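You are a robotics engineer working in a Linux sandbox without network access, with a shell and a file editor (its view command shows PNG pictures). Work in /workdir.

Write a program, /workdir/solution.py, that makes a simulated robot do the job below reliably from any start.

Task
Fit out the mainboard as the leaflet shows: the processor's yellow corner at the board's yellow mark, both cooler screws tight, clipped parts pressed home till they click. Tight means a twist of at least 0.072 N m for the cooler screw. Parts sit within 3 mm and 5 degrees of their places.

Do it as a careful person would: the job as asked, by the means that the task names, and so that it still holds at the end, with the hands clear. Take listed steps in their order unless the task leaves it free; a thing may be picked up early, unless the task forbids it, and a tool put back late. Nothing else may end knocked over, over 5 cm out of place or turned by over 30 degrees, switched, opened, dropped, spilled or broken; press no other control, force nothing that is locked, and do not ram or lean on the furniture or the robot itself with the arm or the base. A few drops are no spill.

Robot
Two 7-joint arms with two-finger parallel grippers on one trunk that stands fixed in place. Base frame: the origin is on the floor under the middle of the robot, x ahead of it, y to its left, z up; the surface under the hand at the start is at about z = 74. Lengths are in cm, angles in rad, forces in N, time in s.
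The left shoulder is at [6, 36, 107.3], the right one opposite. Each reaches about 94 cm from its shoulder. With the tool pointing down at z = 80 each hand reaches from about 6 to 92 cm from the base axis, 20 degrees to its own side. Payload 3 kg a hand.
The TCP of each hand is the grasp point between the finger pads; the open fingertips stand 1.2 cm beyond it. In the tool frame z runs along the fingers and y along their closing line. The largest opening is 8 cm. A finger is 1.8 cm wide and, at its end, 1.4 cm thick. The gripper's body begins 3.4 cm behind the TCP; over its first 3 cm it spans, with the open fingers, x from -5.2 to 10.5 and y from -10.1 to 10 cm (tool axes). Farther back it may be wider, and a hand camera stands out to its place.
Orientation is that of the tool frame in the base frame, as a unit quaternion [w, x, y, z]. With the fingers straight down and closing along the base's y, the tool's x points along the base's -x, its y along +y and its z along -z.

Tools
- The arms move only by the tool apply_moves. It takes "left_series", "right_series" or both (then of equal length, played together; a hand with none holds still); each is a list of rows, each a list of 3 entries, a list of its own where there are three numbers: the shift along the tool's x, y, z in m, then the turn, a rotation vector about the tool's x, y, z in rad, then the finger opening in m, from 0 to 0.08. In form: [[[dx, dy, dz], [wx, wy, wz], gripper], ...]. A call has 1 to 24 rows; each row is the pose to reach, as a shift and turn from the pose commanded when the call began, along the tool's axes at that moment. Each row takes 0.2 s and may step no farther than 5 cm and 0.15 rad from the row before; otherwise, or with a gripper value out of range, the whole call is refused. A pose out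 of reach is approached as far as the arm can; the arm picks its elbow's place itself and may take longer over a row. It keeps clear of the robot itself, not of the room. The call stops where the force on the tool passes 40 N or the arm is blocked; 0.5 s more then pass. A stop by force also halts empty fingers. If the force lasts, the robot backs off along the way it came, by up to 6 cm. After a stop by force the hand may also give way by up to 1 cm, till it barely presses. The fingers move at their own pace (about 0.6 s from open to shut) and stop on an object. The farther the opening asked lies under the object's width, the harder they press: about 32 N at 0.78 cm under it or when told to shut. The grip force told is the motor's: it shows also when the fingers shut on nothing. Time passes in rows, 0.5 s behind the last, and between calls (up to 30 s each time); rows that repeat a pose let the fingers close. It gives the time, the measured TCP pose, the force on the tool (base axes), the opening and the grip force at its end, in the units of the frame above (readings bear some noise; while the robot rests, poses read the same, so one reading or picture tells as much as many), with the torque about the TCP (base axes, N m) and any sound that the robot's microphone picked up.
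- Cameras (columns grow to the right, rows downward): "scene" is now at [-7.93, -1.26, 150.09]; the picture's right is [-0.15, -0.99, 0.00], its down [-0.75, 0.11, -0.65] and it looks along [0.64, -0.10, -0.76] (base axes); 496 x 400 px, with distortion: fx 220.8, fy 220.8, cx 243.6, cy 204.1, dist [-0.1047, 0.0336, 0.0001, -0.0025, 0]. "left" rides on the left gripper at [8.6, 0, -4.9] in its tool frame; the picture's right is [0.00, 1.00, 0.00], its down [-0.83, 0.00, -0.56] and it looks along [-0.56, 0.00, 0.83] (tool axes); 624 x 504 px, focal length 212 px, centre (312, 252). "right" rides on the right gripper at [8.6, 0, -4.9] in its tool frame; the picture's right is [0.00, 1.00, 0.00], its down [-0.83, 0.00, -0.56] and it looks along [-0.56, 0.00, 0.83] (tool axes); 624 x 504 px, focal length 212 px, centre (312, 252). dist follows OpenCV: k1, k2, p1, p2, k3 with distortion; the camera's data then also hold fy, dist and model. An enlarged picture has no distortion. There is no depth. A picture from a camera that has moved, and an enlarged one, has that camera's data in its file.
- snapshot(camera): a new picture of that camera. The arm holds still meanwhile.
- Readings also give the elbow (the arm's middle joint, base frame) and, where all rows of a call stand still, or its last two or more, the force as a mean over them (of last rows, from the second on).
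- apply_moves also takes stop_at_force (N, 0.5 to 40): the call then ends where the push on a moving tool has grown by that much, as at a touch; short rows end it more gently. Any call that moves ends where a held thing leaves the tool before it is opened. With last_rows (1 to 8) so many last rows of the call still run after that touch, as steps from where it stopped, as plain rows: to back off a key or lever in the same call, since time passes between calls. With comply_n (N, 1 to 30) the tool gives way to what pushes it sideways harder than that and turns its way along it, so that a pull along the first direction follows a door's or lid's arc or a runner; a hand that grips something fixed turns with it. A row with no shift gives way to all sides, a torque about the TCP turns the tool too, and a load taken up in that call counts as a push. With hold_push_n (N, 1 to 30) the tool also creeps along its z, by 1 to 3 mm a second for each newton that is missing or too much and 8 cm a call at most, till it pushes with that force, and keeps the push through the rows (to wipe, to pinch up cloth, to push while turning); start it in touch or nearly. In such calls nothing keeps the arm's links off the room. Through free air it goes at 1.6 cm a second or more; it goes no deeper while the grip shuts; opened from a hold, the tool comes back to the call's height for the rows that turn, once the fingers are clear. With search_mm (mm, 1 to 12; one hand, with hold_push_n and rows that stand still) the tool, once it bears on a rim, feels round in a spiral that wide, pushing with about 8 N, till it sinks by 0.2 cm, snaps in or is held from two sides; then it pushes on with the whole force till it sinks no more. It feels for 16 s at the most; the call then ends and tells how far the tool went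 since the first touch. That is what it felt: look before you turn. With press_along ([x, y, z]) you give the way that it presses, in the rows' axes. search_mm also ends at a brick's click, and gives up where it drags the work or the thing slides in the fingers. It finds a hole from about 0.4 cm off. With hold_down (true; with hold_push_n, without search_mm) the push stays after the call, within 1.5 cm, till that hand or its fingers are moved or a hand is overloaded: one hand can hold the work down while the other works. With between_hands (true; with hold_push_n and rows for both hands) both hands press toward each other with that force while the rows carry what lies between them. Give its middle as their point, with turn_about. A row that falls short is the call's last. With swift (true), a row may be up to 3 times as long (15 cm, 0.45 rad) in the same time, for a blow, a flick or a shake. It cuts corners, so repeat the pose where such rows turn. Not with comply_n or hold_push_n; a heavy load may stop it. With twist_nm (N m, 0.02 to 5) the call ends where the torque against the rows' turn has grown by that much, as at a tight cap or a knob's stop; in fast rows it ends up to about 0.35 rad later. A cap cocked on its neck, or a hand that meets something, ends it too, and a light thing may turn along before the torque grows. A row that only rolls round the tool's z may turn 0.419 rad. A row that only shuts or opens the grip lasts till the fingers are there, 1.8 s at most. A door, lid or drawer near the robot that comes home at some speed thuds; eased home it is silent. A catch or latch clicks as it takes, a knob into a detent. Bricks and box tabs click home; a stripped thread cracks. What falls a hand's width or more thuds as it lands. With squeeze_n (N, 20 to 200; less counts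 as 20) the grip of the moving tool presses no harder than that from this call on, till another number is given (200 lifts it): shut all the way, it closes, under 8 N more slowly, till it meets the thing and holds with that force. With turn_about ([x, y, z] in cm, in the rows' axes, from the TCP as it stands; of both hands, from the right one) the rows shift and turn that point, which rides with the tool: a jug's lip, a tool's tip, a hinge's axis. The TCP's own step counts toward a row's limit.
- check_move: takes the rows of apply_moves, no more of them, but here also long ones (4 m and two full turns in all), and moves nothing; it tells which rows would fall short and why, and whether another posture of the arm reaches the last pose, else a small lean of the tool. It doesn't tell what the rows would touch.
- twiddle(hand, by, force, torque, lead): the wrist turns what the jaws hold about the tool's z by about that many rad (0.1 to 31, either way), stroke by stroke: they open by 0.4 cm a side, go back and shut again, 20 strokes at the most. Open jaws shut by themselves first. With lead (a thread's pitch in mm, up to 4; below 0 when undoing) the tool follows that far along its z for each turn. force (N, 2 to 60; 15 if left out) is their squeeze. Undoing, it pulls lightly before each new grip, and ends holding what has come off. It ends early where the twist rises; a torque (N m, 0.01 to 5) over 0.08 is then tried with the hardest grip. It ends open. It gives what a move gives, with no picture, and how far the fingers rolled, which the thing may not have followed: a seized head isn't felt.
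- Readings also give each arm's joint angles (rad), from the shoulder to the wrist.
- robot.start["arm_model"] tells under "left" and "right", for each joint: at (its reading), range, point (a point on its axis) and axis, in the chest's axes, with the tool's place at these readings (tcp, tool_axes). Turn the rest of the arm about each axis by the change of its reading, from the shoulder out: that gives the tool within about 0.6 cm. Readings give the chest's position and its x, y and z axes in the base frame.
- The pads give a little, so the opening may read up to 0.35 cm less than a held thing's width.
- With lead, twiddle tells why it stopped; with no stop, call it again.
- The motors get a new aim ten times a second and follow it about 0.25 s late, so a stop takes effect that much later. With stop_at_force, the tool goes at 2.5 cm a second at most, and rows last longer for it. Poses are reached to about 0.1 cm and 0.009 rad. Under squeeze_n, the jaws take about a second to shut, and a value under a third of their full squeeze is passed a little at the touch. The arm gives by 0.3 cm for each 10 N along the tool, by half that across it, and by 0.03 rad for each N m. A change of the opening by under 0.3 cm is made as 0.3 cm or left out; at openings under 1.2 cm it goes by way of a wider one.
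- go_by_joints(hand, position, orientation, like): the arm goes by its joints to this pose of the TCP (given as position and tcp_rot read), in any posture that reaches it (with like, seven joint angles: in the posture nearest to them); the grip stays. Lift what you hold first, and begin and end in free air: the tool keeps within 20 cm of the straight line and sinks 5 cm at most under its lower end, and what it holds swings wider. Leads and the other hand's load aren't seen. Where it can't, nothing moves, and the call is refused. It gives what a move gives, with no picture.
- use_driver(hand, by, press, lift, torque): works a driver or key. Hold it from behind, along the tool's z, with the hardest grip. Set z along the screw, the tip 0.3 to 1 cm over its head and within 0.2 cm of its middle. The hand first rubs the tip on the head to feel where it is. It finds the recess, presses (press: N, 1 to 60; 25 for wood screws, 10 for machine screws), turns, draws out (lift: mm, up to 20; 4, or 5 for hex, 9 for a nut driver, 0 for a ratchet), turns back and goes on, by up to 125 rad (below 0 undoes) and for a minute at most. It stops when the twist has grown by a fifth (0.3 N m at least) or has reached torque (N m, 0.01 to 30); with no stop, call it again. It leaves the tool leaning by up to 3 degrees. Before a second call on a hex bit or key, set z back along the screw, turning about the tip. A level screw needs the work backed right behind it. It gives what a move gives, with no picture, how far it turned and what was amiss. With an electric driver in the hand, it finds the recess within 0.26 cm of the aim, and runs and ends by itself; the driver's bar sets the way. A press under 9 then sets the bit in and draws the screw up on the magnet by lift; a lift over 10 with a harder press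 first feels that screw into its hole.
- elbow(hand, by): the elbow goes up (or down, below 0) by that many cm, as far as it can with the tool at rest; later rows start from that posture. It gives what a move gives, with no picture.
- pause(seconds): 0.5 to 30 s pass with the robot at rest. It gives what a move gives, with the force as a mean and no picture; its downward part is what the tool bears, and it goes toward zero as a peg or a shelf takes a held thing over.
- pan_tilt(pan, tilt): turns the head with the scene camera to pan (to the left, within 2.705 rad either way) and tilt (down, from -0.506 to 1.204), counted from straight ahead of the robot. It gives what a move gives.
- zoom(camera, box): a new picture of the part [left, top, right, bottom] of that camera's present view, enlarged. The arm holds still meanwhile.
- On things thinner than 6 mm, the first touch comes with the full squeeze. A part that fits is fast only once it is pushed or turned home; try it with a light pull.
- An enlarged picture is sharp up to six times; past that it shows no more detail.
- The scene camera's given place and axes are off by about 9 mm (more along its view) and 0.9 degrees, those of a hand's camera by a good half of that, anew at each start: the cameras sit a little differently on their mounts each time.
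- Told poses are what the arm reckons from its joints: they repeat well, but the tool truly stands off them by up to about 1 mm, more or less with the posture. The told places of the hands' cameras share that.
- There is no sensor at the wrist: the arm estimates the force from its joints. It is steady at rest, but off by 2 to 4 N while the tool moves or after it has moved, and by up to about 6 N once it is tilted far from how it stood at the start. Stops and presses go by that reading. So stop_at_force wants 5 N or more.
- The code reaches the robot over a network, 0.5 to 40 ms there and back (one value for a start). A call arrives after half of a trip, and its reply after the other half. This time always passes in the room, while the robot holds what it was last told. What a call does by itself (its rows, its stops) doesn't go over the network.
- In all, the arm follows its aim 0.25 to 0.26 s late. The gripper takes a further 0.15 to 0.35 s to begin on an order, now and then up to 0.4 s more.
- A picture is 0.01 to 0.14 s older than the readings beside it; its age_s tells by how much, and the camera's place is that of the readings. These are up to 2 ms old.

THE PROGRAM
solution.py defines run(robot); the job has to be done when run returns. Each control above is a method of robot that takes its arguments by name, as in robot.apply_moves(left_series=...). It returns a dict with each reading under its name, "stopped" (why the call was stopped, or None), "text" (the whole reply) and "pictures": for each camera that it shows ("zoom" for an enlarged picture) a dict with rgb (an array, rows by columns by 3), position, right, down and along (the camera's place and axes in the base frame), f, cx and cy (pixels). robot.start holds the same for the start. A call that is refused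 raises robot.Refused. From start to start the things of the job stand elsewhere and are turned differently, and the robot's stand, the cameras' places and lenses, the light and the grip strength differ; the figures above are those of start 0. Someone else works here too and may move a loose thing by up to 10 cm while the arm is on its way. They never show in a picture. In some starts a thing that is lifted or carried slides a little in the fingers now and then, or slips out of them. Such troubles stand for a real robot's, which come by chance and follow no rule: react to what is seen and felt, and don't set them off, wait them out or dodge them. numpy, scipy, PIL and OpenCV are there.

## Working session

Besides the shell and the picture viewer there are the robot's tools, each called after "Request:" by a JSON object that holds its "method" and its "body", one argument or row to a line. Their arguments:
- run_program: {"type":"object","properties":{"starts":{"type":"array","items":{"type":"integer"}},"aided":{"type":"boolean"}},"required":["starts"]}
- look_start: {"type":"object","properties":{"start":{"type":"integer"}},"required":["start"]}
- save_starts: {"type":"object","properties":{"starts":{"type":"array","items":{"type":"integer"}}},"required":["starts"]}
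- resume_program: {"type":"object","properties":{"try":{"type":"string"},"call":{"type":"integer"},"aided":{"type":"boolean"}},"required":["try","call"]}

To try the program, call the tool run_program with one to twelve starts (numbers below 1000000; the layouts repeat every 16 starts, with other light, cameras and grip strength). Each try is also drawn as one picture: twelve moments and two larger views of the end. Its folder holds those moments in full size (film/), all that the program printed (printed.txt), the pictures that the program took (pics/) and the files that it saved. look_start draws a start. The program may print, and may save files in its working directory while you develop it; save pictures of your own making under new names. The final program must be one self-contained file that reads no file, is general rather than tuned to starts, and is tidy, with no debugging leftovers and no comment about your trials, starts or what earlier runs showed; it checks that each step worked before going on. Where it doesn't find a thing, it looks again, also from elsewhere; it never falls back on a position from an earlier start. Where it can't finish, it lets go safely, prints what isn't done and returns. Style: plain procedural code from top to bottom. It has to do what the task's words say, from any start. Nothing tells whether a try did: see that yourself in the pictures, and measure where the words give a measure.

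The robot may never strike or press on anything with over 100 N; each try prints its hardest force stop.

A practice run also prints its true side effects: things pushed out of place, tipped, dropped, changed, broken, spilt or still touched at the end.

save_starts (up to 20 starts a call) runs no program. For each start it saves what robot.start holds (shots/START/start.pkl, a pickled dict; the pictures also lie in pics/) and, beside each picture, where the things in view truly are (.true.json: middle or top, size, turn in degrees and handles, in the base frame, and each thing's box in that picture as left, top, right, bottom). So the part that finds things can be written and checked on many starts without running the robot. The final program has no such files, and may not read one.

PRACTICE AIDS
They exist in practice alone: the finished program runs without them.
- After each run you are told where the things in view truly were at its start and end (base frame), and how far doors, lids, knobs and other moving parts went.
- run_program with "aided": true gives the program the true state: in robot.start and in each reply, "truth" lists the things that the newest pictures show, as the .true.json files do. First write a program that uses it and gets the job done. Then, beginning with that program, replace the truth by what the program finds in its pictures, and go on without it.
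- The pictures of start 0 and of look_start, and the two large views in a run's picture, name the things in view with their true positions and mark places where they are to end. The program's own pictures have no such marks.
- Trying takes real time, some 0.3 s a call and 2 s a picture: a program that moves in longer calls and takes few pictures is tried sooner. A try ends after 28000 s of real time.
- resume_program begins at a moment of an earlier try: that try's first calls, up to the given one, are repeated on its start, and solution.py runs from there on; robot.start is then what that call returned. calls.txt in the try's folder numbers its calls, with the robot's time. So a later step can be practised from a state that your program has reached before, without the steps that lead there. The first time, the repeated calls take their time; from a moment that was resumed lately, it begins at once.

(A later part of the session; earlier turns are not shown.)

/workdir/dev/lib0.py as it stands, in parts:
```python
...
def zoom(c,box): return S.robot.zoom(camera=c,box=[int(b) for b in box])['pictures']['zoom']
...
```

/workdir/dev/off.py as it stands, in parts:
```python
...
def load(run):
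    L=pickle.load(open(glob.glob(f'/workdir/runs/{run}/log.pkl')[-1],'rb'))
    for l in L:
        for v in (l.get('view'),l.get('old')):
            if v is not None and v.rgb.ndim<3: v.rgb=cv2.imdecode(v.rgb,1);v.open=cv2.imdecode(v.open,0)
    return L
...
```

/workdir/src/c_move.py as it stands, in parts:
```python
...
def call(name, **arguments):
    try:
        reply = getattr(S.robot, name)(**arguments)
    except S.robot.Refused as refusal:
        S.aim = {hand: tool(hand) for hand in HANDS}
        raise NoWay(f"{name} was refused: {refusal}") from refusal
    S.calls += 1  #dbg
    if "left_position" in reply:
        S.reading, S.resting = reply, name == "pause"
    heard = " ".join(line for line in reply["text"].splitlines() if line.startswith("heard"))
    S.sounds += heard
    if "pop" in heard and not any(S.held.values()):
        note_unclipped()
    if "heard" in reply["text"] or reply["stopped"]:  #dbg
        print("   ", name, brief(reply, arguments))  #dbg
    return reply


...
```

Request:
{"method": "run_program", "body": {
  "starts": [293,297,298,299,300,301,302,303]
}}

```text
start 293: the program ran to its end; ended at 1164 s after 804 calls; force stops 0; side effects: none; picture: runs/047_start293/film.png
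truly, at the start (base frame, cm): bare mainboard middle [55.7, -10.1, 76.1], turned 4.0 degrees; processor middle [44.9, 7.0, 75.7], turned -81.0 degrees; socket frame middle [45.0, 21.2, 74.4], turned -138.0 degrees; processor cooler middle [73.7, 11.1, 75.8], turned -107.0 degrees; tall regulator heat sink middle [54.3, 20.3, 75.1], turned -86.0 degrees; low regulator heat sink middle [76.9, -4.8, 74.7], turned 18.0 degrees; chipset heat sink middle [56.4, 39.6, 74.6], turned -96.0 degrees; drive heat sink middle [72.6, 33.7, 74.5], turned 76.0 degrees; cooler screw middle [53.9, 6.5, 75.5], turned -71.0 degrees; cooler screw middle [56.3, 16.2, 74.4], turned 82.0 degrees; cooler fan middle [56.7, 30.2, 74.7], turned -37.0 degrees; memory stick middle [47.8, -34.6, 76.3], turned 165.0 degrees; memory stick middle [52.1, -35.7, 76.3], turned 165.0 degrees; video card middle [61.1, -42.9, 77.0], turned 76.0 degrees; network card middle [57.7, -37.7, 77.6], turned -105.0 degrees; cross screwdriver middle [80.4, -42.6, 84.1], turned -85.0 degrees
truly, at the end (base frame, cm): bare mainboard middle [55.7, -10.0, 76.1], turned 4.0 degrees; processor middle [54.0, -6.2, 76.1], turned 4.0 degrees; socket frame middle [54.0, -6.1, 76.0], turned -86.0 degrees; processor cooler middle [53.9, -6.2, 78.1], turned -176.0 degrees; tall regulator heat sink middle [46.8, -6.3, 76.9], turned 4.0 degrees; low regulator heat sink middle [53.6, -1.4, 76.5], turned -176.0 degrees; chipset heat sink middle [64.1, -16.3, 76.4], turned 4.0 degrees; drive heat sink middle [52.2, -11.7, 76.3], turned -176.0 degrees; cooler screw middle [49.3, -6.5, 76.6], turned 123.0 degrees; cooler screw middle [58.7, -5.8, 76.6], turned 46.0 degrees; cooler fan middle [53.9, -6.2, 80.1], turned 4.0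 degrees; memory stick middle [62.0, -6.8, 77.6], turned 4.0 degrees; memory stick middle [64.4, -6.6, 77.6], turned 4.0 degrees; video card middle [54.5, -15.5, 79.2], turned 4.0 degrees; network card middle [50.9, -19.8, 78.8], turned 4.0 degrees; card holder middle [57.7, -38.2, 75.4], turned -105.0 degrees
truly, parts that move: way bar (green end pushed in: it drives in; red: o slides from -5 (shut) to 5 (open) mm: 5 at the start, 5 to 5 on the way, 5 at the end
Trying again: the processor has slipped out of the fingers
Trying again: the processor has slipped out of the fingers
All parts are fitted and both screws are tight.

start 297: the program ran to its end; ended at 1169 s after 820 calls; force stops 0; side effects: none; picture: runs/047_start297/film.png
truly, at the start (base frame, cm): bare mainboard middle [73.0, -0.8, 76.1], turned -90.0 degrees; processor middle [61.5, 27.1, 75.7], turned -78.0 degrees; socket frame middle [55.8, -11.0, 74.4], turned -61.0 degrees; processor cooler middle [81.9, 39.5, 75.8], turned -87.0 degrees; tall regulator heat sink middle [57.2, 16.8, 75.1], turned -136.0 degrees; low regulator heat sink middle [78.2, 51.8, 74.7], turned 176.0 degrees; chipset heat sink middle [64.9, 42.5, 74.6], turned 45.0 degrees; drive heat sink middle [56.6, 8.6, 74.5], turned 132.0 degrees; cooler fan middle [93.0, 36.7, 74.7], turned -149.0 degrees; memory stick middle [63.3, -25.9, 76.3], turned 166.0 degrees; memory stick middle [67.6, -27.0, 76.3], turned 166.0 degrees; video card middle [75.6, -38.8, 75.7], turned 152.0 degrees; network card middle [73.2, -29.0, 77.6], turned -104.0 degrees; processor rest middle [61.5, 27.1, 74.7], turned -78.0 degrees; card holder middle [73.2, -29.4, 75.4], turned -104.0 degrees; screw block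 middle [70.3, 19.5, 74.7], turned 0.0 degrees
truly, at the end (base frame, cm): bare mainboard middle [73.0, -0.8, 76.1], turned -90.0 degrees; processor middle [77.0, 0.5, 76.1], turned -90.0 degrees; socket frame middle [77.0, 0.5, 76.0], turned 180.0 degrees; processor cooler middle [77.0, 0.6, 78.1], turned -90.0 degrees; tall regulator heat sink middle [77.4, 7.8, 76.9], turned 90.0 degrees; low regulator heat sink middle [81.8, 0.5, 76.5], turned 90.0 degrees; chipset heat sink middle [66.1, -8.8, 76.4], turned 90.0 degrees; drive heat sink middle [71.6, 2.8, 76.3], turned 90.0 degrees; cooler screw middle [77.0, 5.3, 76.6], turned -31.0 degrees; cooler fan middle [77.0, 0.6, 80.1], turned 90.0 degrees; memory stick middle [75.7, -7.4, 77.6], turned -90.0 degrees; memory stick middle [75.7, -9.8, 77.6], turned -90.0 degrees; video card middle [67.6, 0.7, 79.2], turned -90.0 degrees; network card middle [63.6, 4.6, 78.8], turned -90.0 degrees; processor rest middle [61.5, 27.1, 74.7], turned -78.0 degrees
truly, parts that move: electric cross screwdriver shaft turns from 0 (shut) to 360 (open) degrees: -0 at the start, -4717.4 to -0 on the way, -4717.4 at the end; way bar (green end pushed in: it drives in; red: o slides from -5 (shut) to 5 (open) mm: 5 at the start, 5 to 5 on the way, 5 at the end
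Trying again: the fan has to be pressed home in its middle
All parts are fitted and both screws are tight.

start 298: the program ran to its end; ended at 1299 s after 883 calls; force stops 0; side effects: none; picture: runs/047_start298/film.png
truly, at the start (base frame, cm): bare mainboard middle [52.6, -13.8, 76.1], turned 6.0 degrees; processor middle [41.2, 6.2, 75.7], turned -101.0 degrees; socket frame middle [42.5, 20.2, 74.4], turned -64.0 degrees; processor cooler middle [67.3, 18.9, 75.8], turned 0.0 degrees; tall regulator heat sink middle [56.9, 37.3, 75.1], turned -135.0 degrees; low regulator heat sink middle [31.4, 5.2, 74.7], turned 120.0 degrees; chipset heat sink middle [69.9, 30.1, 74.6], turned -73.0 degrees; drive heat sink middle [65.2, 4.6, 74.5], turned -104.0 degrees; cooler screw middle [52.4, 11.2, 74.4], turned 122.0 degrees; cooler screw middle [70.4, -0.4, 74.4], turned 39.0 degrees; cooler fan middle [53.0, 27.0, 74.7], turned -135.0 degrees; memory stick middle [34.6, -42.4, 76.3], turned -177.0 degrees; memory stick middle [39.0, -42.2, 76.3], turned -177.0 degrees; video card middle [50.8, -48.0, 77.4], turned -179.0 degrees; network card middle [45.0, -42.2, 77.6], turned -87.0 degrees; screw block middle [50.3, 4.5, 74.7], turned 0.0 degrees
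truly, at the end (base frame, cm): bare mainboard middle [52.6, -13.8, 76.1], turned 6.0 degrees; processor middle [50.8, -9.9, 76.1], turned 5.0 degrees; socket frame middle [50.9, -9.9, 76.0], turned -84.0 degrees; processor cooler middle [50.8, -9.9, 78.1], turned -174.0 degrees; tall regulator heat sink middle [43.6, -10.3, 76.9], turned 6.0 degrees; low regulator heat sink middle [50.3, -5.2, 76.5], turned -174.0 degrees; chipset heat sink middle [61.3, -19.7, 76.4], turned -174.0 degrees; drive heat sink middle [49.2, -15.5, 76.3], turned 6.0 degrees; cooler screw middle [46.1, -10.4, 76.6], turned 56.0 degrees; cooler screw middle [55.5, -9.5, 76.6], turned 78.0 degrees; cooler fan middle [50.8, -9.9, 80.1], turned 96.0 degrees; memory stick middle [58.9, -10.3, 77.6], turned 6.0 degrees; memory stick middle [61.3, -10.1, 77.6], turned 6.0 degrees; video card middle [51.7, -19.2, 79.2], turned 6.0 degrees; network card middle [48.2, -23.7, 78.8], turned 6.0 degrees; electric cross screwdriver middle [72.2, -58.9, 89.9], turned -102.0 degrees
Trying again: the processor has slipped out of the fingers
Trying again: the cooler has slipped out of the fingers
Trying again: the fan has slipped out of the fingers
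All parts are fitted and both screws are tight.

start 299: the program ran to its end; ended at 1239 s after 895 calls; force stops 0; side effects: none; picture: runs/047_start299/film.png
truly, at the start (base frame, cm): bare mainboard middle [67.1, -3.1, 76.1], turned -175.0 degrees; processor middle [57.5, 15.6, 75.7], turned -57.0 degrees; socket frame middle [78.8, 27.7, 74.4], turned -153.0 degrees; processor cooler middle [90.8, 27.3, 75.8], turned -155.0 degrees; tall regulator heat sink middle [54.3, 25.6, 75.1], turned 36.0 degrees; low regulator heat sink middle [85.7, 35.8, 74.7], turned 162.0 degrees; chipset heat sink middle [55.8, 39.1, 74.6], turned -66.0 degrees; drive heat sink middle [69.9, 39.9, 74.5], turned 55.0 degrees; cooler screw middle [64.6, 21.4, 74.4], turned 4.0 degrees; cooler fan middle [83.9, 44.3, 74.7], turned 100.0 degrees; memory stick middle [61.5, -30.6, 76.3], turned 177.0 degrees; memory stick middle [65.9, -30.8, 76.3], turned 177.0 degrees; video card middle [72.4, -18.9, 75.1], turned 1.0 degrees; network card middle [71.8, -31.7, 77.6], turned -93.0 degrees; card holder middle [71.8, -32.2, 75.4], turned -93.0 degrees; processor rest middle [57.5, 15.6, 74.7], turned -57.0 degrees
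truly, at the end (base frame, cm): bare mainboard middle [67.1, -3.1, 76.1], turned -175.0 degrees; processor middle [68.8, -6.9, 76.1], turned -175.0 degrees; socket frame middle [68.8, -6.9, 76.0], turned 95.0 degrees; processor cooler middle [68.8, -7.0, 78.1], turned -176.0 degrees; tall regulator heat sink middle [76.0, -6.7, 76.9], turned -175.0 degrees; low regulator heat sink middle [69.2, -11.7, 76.5], turned -175.0 degrees; chipset heat sink middle [58.5, 3.0, 76.4], turned 5.0 degrees; drive heat sink middle [70.6, -1.4, 76.3], turned -175.0 degrees; cooler screw middle [64.1, -7.3, 76.6], turned 53.0 degrees; cooler screw middle [73.5, -6.6, 76.6], turned -107.0 degrees; cooler fan middle [68.8, -7.0, 80.1], turned 95.0 degrees; memory stick middle [60.7, -6.4, 77.6], turned -175.0 degrees; memory stick middle [58.3, -6.6, 77.6], turned -175.0 degrees; video card middle [68.1, 2.4, 79.2], turned -175.0 degrees; network card middle [71.7, 6.7, 78.8], turned -175.0 degrees; card holder middle [71.7, -32.1, 75.4], turned -93.0 degrees
truly, parts that move: way bar (green end pushed in: it drives in; red: o slides from -5 (shut) to 5 (open) mm: 5 at the start, 5 to 5 on the way, 5 at the end
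All parts are fitted and both screws are tight.

start 300: the program ran to its end; ended at 1156 s after 804 calls; force stops 0; side effects: none; picture: runs/047_start300/film.png
truly, at the start (base frame, cm): bare mainboard middle [60.3, -15.0, 76.1], turned -94.0 degrees; processor middle [48.8, 9.1, 75.7], turned -61.0 degrees; socket frame middle [50.8, 20.6, 74.4], turned -131.0 degrees; processor cooler middle [69.2, 19.2, 75.8], turned 119.0 degrees; tall regulator heat sink middle [84.3, 12.6, 75.1], turned -67.0 degrees; low regulator heat sink middle [56.9, 30.6, 74.7], turned -69.0 degrees; chipset heat sink middle [48.1, 37.2, 74.6], turned -32.0 degrees; drive heat sink middle [43.6, -10.6, 74.5], turned 53.0 degrees; cooler screw middle [48.4, 0.4, 74.4], turned -54.0 degrees; cooler fan middle [78.5, 32.4, 74.7], turned 107.0 degrees; memory stick middle [46.8, -39.0, 76.3], turned 180.0 degrees; memory stick middle [51.2, -39.0, 76.3], turned 180.0 degrees; video card middle [71.1, -34.3, 75.5], turned 72.0 degrees; network card middle [57.1, -39.5, 77.6], turned -90.0 degrees; card holder middle [57.2, -40.0, 75.4], turned -90.0 degrees; cross screwdriver middle [85.8, -45.9, 84.1], turned -85.0 degrees
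truly, at the end (base frame, cm): bare mainboard middle [60.2, -14.9, 76.1], turned -94.0 degrees; processor middle [64.3, -13.8, 76.1], turned -94.0 degrees; socket frame middle [64.3, -13.8, 76.0], turned 176.0 degrees; processor cooler middle [64.3, -13.8, 78.1], turned 86.0 degrees; tall regulator heat sink middle [65.1, -6.6, 76.9], turned -94.0 degrees; low regulator heat sink middle [69.0, -14.1, 76.5], turned -94.0 degrees; chipset heat sink middle [52.9, -22.5, 76.4], turned -94.0 degrees; drive heat sink middle [59.0, -11.2, 76.3], turned 86.0 degrees; cooler screw middle [64.6, -9.1, 76.6], turned 136.0 degrees; cooler fan middle [64.3, -13.8, 80.1], turned 176.0 degrees; memory stick middle [62.5, -21.7, 77.6], turned -94.0 degrees; memory stick middle [62.4, -24.1, 77.6], turned -94.0 degrees; video card middle [54.9, -13.1, 79.2], turned -94.0 degrees; network card middle [51.1, -8.9, 78.8], turned -94.0 degrees; card holder middle [57.1, -40.0, 75.4], turned -90.0 degrees; electric cross screwdriver middle [86.5, -54.3, 89.9], turned -85.0 degrees
truly, parts that move: way bar (green end pushed in: it drives in; red: o slides from -5 (shut) to 5 (open) mm: 5 at the start, 5 to 5 on the way, 5 at the end
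All parts are fitted and both screws are tight.

start 301: the program ran to its end; ended at 1166 s after 837 calls; force stops 0; side effects: none; picture: runs/047_start301/film.png
truly, at the start (base frame, cm): bare mainboard middle [64.4, -10.0, 76.1], turned 5.0 degrees; processor middle [55.6, 9.1, 75.7], turned -89.0 degrees; socket frame middle [67.9, 39.5, 74.4], turned -68.0 degrees; processor cooler middle [79.5, 15.5, 75.8], turned 21.0 degrees; tall regulator heat sink middle [60.2, 24.2, 75.1], turned -8.0 degrees; low regulator heat sink middle [78.7, 33.4, 74.7], turned 159.0 degrees; chipset heat sink middle [52.9, 21.0, 74.6], turned -47.0 degrees; drive heat sink middle [67.0, 18.3, 74.5], turned -93.0 degrees; cooler screw middle [58.2, 16.1, 74.4], turned 84.0 degrees; cooler screw middle [61.5, 17.7, 74.4], turned 105.0 degrees; cooler fan middle [54.6, 37.3, 74.7], turned 28.0 degrees; memory stick middle [50.1, -35.6, 76.3], turned -178.0 degrees; memory stick middle [54.5, -35.4, 76.3], turned -178.0 degrees; video card middle [74.6, -32.3, 75.5], turned 51.0 degrees; network card middle [60.5, -35.7, 77.6], turned -88.0 degrees; card holder middle [60.6, -36.2, 75.4], turned -88.0 degrees
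truly, at the end (base frame, cm): bare mainboard middle [64.3, -10.0, 76.1], turned 5.0 degrees; processor middle [62.6, -6.1, 76.1], turned 5.0 degrees; socket frame middle [62.6, -6.1, 76.0], turned 95.0 degrees; processor cooler middle [62.6, -6.1, 78.1], turned 5.0 degrees; tall regulator heat sink middle [55.4, -6.3, 76.9], turned -175.0 degrees; low regulator heat sink middle [62.2, -1.3, 76.5], turned -175.0 degrees; chipset heat sink middle [72.9, -16.1, 76.4], turned -175.0 degrees; drive heat sink middle [60.9, -11.7, 76.3], turned -175.0 degrees; cooler screw middle [57.9, -6.5, 76.6], turned 62.0 degrees; cooler fan middle [62.6, -6.1, 80.1], turned -175.0 degrees; memory stick middle [70.7, -6.7, 77.6], turned 5.0 degrees; memory stick middle [73.1, -6.5, 77.6], turned 5.0 degrees; video card middle [63.3, -15.5, 79.2], turned 5.0 degrees; network card middle [59.7, -19.8, 78.8], turned 5.0 degrees; card holder middle [60.5, -36.2, 75.4], turned -88.0 degrees; electric cross screwdriver middle [87.9, -50.3, 89.9], turned -92.0 degrees
Trying again: the tall sink is no longer where it was
All parts are fitted and both screws are tight.

start 302: the program ran to its end; ended at 1099 s after 782 calls; force stops 0; side effects: none; picture: runs/047_start302/film.png
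truly, at the start (base frame, cm): bare mainboard middle [64.3, -2.9, 76.1], turned -88.0 degrees; processor middle [54.0, 15.0, 75.7], turned -89.0 degrees; socket frame middle [48.8, 26.8, 74.4], turned 57.0 degrees; processor cooler middle [89.9, 25.7, 75.8], turned 73.0 degrees; tall regulator heat sink middle [49.1, 46.5, 75.1], turned 150.0 degrees; low regulator heat sink middle [84.7, 43.1, 74.7], turned 9.0 degrees; chipset heat sink middle [66.8, 22.8, 74.6], turned 177.0 degrees; drive heat sink middle [64.5, 41.4, 74.5], turned 114.0 degrees; cooler screw middle [56.6, 21.0, 74.4], turned -78.0 degrees; cooler screw middle [75.3, 18.0, 74.4], turned -37.0 degrees; cooler fan middle [74.6, 39.1, 74.7], turned 40.0 degrees; memory stick middle [53.1, -33.2, 76.3], turned -167.0 degrees; memory stick middle [57.3, -32.2, 76.3], turned -167.0 degrees; video card middle [70.7, -29.5, 78.0], turned -77.0 degrees; network card middle [63.3, -31.4, 77.6], turned -77.0 degrees; processor rest middle [54.0, 15.0, 74.7], turned -89.0 degrees
truly, at the end (base frame, cm): bare mainboard middle [64.3, -2.9, 76.1], turned -88.0 degrees; processor middle [68.3, -1.3, 76.1], turned -88.0 degrees; socket frame middle [68.3, -1.4, 76.0], turned 91.0 degrees; processor cooler middle [68.2, -1.4, 78.1], turned 92.0 degrees; tall regulator heat sink middle [68.4, 5.8, 76.9], turned 92.0 degrees; low regulator heat sink middle [73.0, -1.2, 76.5], turned -88.0 degrees; chipset heat sink middle [57.8, -11.2, 76.4], turned -88.0 degrees; drive heat sink middle [62.8, 0.6, 76.3], turned 92.0 degrees; cooler screw middle [68.4, -6.1, 76.6], turned 148.0 degrees; cooler fan middle [68.2, -1.4, 80.1], turned -178.0 degrees; memory stick middle [67.3, -9.4, 77.6], turned -88.0 degrees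; memory stick middle [67.4, -11.8, 77.6], turned -88.0 degrees; video card middle [58.9, -1.6, 79.2], turned -88.0 degrees; network card middle [54.7, 2.2, 78.8], turned -88.0 degrees; card holder middle [63.8, -31.7, 75.4], turned -77.0 degrees; electric cross screwdriver middle [89.7, -48.0, 89.9], turned -69.0 degrees
Trying again: the fan has slipped out of the fingers
Trying again: the fingers did not get hold of the video card
All parts are fitted and both screws are tight.

start 303: the program ran to its end; ended at 1026 s after 738 calls; force stops 0; side effects: none; picture: runs/047_start303/film.png
truly, at the start (base frame, cm): bare mainboard middle [56.7, -15.0, 76.1], turned 85.0 degrees; processor middle [54.2, 3.8, 75.7], turned -90.0 degrees; socket frame middle [86.3, 20.8, 74.4], turned -78.0 degrees; processor cooler middle [78.8, 5.3, 75.8], turned 65.0 degrees; tall regulator heat sink middle [59.6, 29.3, 75.1], turned -49.0 degrees; low regulator heat sink middle [54.0, 19.5, 74.7], turned -112.0 degrees; chipset heat sink middle [69.1, 36.2, 74.6], turned -23.0 degrees; drive heat sink middle [60.6, 12.9, 74.5], turned 68.0 degrees; cooler screw middle [70.7, 13.9, 74.4], turned -138.0 degrees; cooler screw middle [71.5, -3.0, 74.4], turned 176.0 degrees; cooler fan middle [77.4, 22.4, 74.7], turned 174.0 degrees; memory stick middle [57.2, -42.8, 76.3], turned -179.0 degrees; memory stick middle [61.6, -42.7, 76.3], turned -179.0 degrees; video card middle [78.8, -19.9, 75.1], turned 109.0 degrees; network card middle [67.6, -43.1, 77.6], turned -89.0 degrees; screw block middle [65.3, 4.5, 74.7], turned 0.0 degrees
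truly, at the end (base frame, cm): bare mainboard middle [56.6, -15.0, 76.1], turned 85.0 degrees; processor middle [52.5, -16.1, 76.1], turned 85.0 degrees; socket frame middle [52.5, -16.0, 76.0], turned -5.0 degrees; processor cooler middle [52.5, -16.0, 78.1], turned 85.0 degrees; tall regulator heat sink middle [51.4, -23.2, 76.9], turned -95.0 degrees; low regulator heat sink middle [47.7, -15.6, 76.5], turned 85.0 degrees; chipset heat sink middle [64.1, -7.7, 76.4], turned -95.0 degrees; drive heat sink middle [57.7, -18.7, 76.3], turned -95.0 degrees; cooler screw middle [52.9, -11.4, 76.6], turned -38.0 degrees; cooler screw middle [52.1, -20.7, 76.6], turned 134.0 degrees; cooler fan middle [52.5, -16.0, 80.1], turned 175.0 degrees; memory stick middle [54.4, -8.2, 77.6], turned 85.0 degrees; memory stick middle [54.7, -5.8, 77.6], turned 85.0 degrees; video card middle [61.8, -17.0, 79.2], turned 85.0 degrees; network card middle [65.5, -21.3, 78.8], turned 85.0 degrees; card holder middle [67.6, -43.6, 75.4], turned -89.0 degrees
All parts are fitted and both screws are tight.
```

```bash
cd /workdir; ls runs/047_start297 runs/047_start297/film; ls runs/047_start297/pics | tail -12; cat dev/pv.py
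```

```text
runs/047_start297:
calls.txt
film
film.png
pics
printed.txt
solution.py

runs/047_start297/film:
00_0s.png
01_55s.png
02_94s.png
03_144s.png
04_201s.png
05_276s.png
06_382s.png
07_533s.png
08_738s.png
09_865s.png
10_1012s.png
11_1169s.png
822_zoom.json
822_zoom.png
831_zoom.json
831_zoom.png
834_zoom.json
834_zoom.png
844_zoom.json
844_zoom.png
851_zoom.json
851_zoom.png
852_zoom.json
852_zoom.png
# pv.py run from to cols scale : montage of the saved pictures by picture number
import sys,glob,cv2,numpy as np,json,os
run,a,b=sys.argv[1],int(sys.argv[2]),int(sys.argv[3]);cols=int(sys.argv[4]);sc=float(sys.argv[5])
fs=sorted(((int(os.path.basename(f).split('_')[0]),f) for f in glob.glob(f'/workdir/runs/{run}*/pics/*zoom.png')))
ims=[]
for n,f in fs:
    if a<=n<=b:
        im=cv2.resize(cv2.imread(f),(int(624*sc),int(504*sc)),interpolation=cv2.INTER_AREA);im=(255*(im/255.)**.75).astype(np.uint8);cv2.putText(im,str(n),(4,16),0,.5,(0,255,255),2);ims.append(im)
ims+=[ims[0]*0]*(-len(ims)%cols)
cv2.imwrite('/tmp/a.png',np.vstack([np.hstack(ims[i:i+cols]) for i in range(0,len(ims),cols)]));print(len(ims),fs[-1][0])
```

View /workdir/runs/047_start297/film.png

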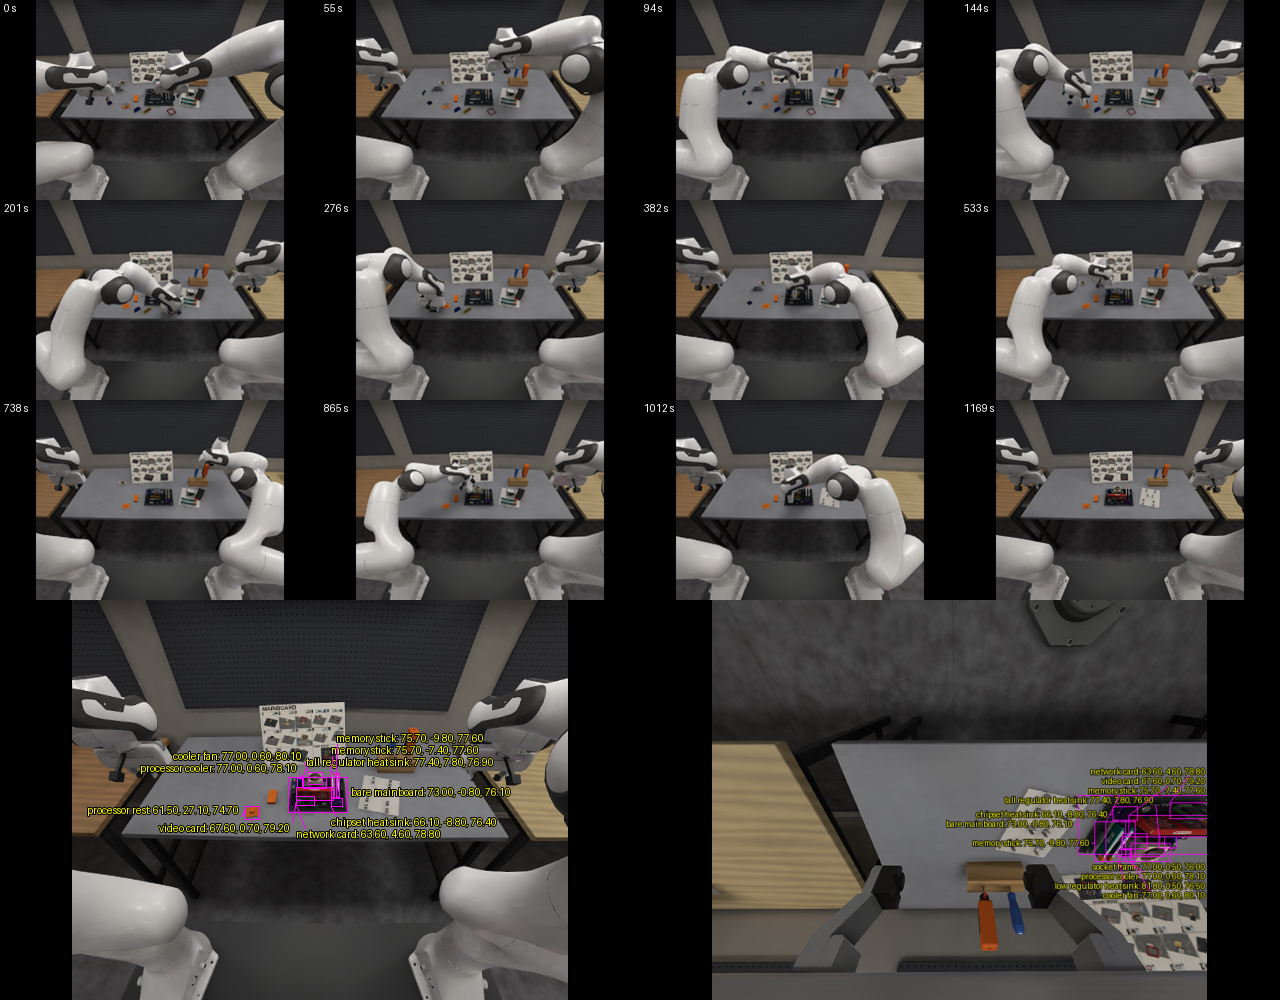

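```bash
cd /workdir; cat > dev/sc.py <<'E'
# sc.py run x y yaw ... : crops of both screw heads from late pictures
import sys,glob,cv2,json,os,numpy as np
rows=[]
A=sys.argv[1:]
for run,x,y,yaw in zip(A[::4],A[1::4],A[2::4],A[3::4]):
    c,s=np.cos(np.radians(float(yaw))),np.sin(np.radians(float(yaw)));row=[]
    fs=sorted((int(os.path.basename(f).split('_')[0]),f) for f in glob.glob(f'/workdir/runs/{run}/pics/*zoom.json'))
    for bx in (3.3,-6.1):
        p=np.array([float(x)+c*bx-s*4,float(y)+s*bx+c*4,77.1]);got=[]
        for n,f in fs[-42:]:
            j=json.load(open(f));d=p-np.array(j['position']);z=d@j['along']
            u,v=j['cx']+j['f']*(d@j['right'])/z,j['cy']+j['f']*(d@j['down'])/z;r=1.6*j['f']/z
            if z>3 and r<u<624-r and r<v<504-r and d[2]/np.linalg.norm(d)<-0.7: got.append((d[2]/np.linalg.norm(d),n,f,u,v,r))
        for _,n,f,u,v,r in sorted(got)[:4]:
            im=cv2.resize(cv2.imread(f[:-4]+'png')[int(v-r):int(v+r),int(u-r):int(u+r)],(150,150),interpolation=cv2.INTER_CUBIC);im=(255*(im/255.)**.7).astype(np.uint8);cv2.putText(im,run[-3:]+' %d'%n,(2,12),0,.4,(0,255,255),1);row.append(im)
        row+=[np.zeros((150,150,3),np.uint8)]*(-len(row)%4 if got else 4)
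    rows.append(np.hstack(row))
cv2.imwrite('/tmp/a.png',np.vstack(rows))
E
cat runs/047_start297/pics/852_zoom.json | head -c 400; echo; python3 dev/sc.py 047_start297 73.0 -0.8 -90 047_start300 60.2 -14.9 -94 047_start301 64.3 -10 5 047_start302 64.3 -2.9 -88
```

```text
{"position": [67.72, 10.63, 88.2], "right": [0.9999, -0.0085, -0.0053], "down": [-0.0039, -0.8209, 0.571], "along": [-0.0092, -0.5709, -0.8209], "f": 324.1, "cx": 310.5, "cy": 146.6, "age_s": 0.044}
```

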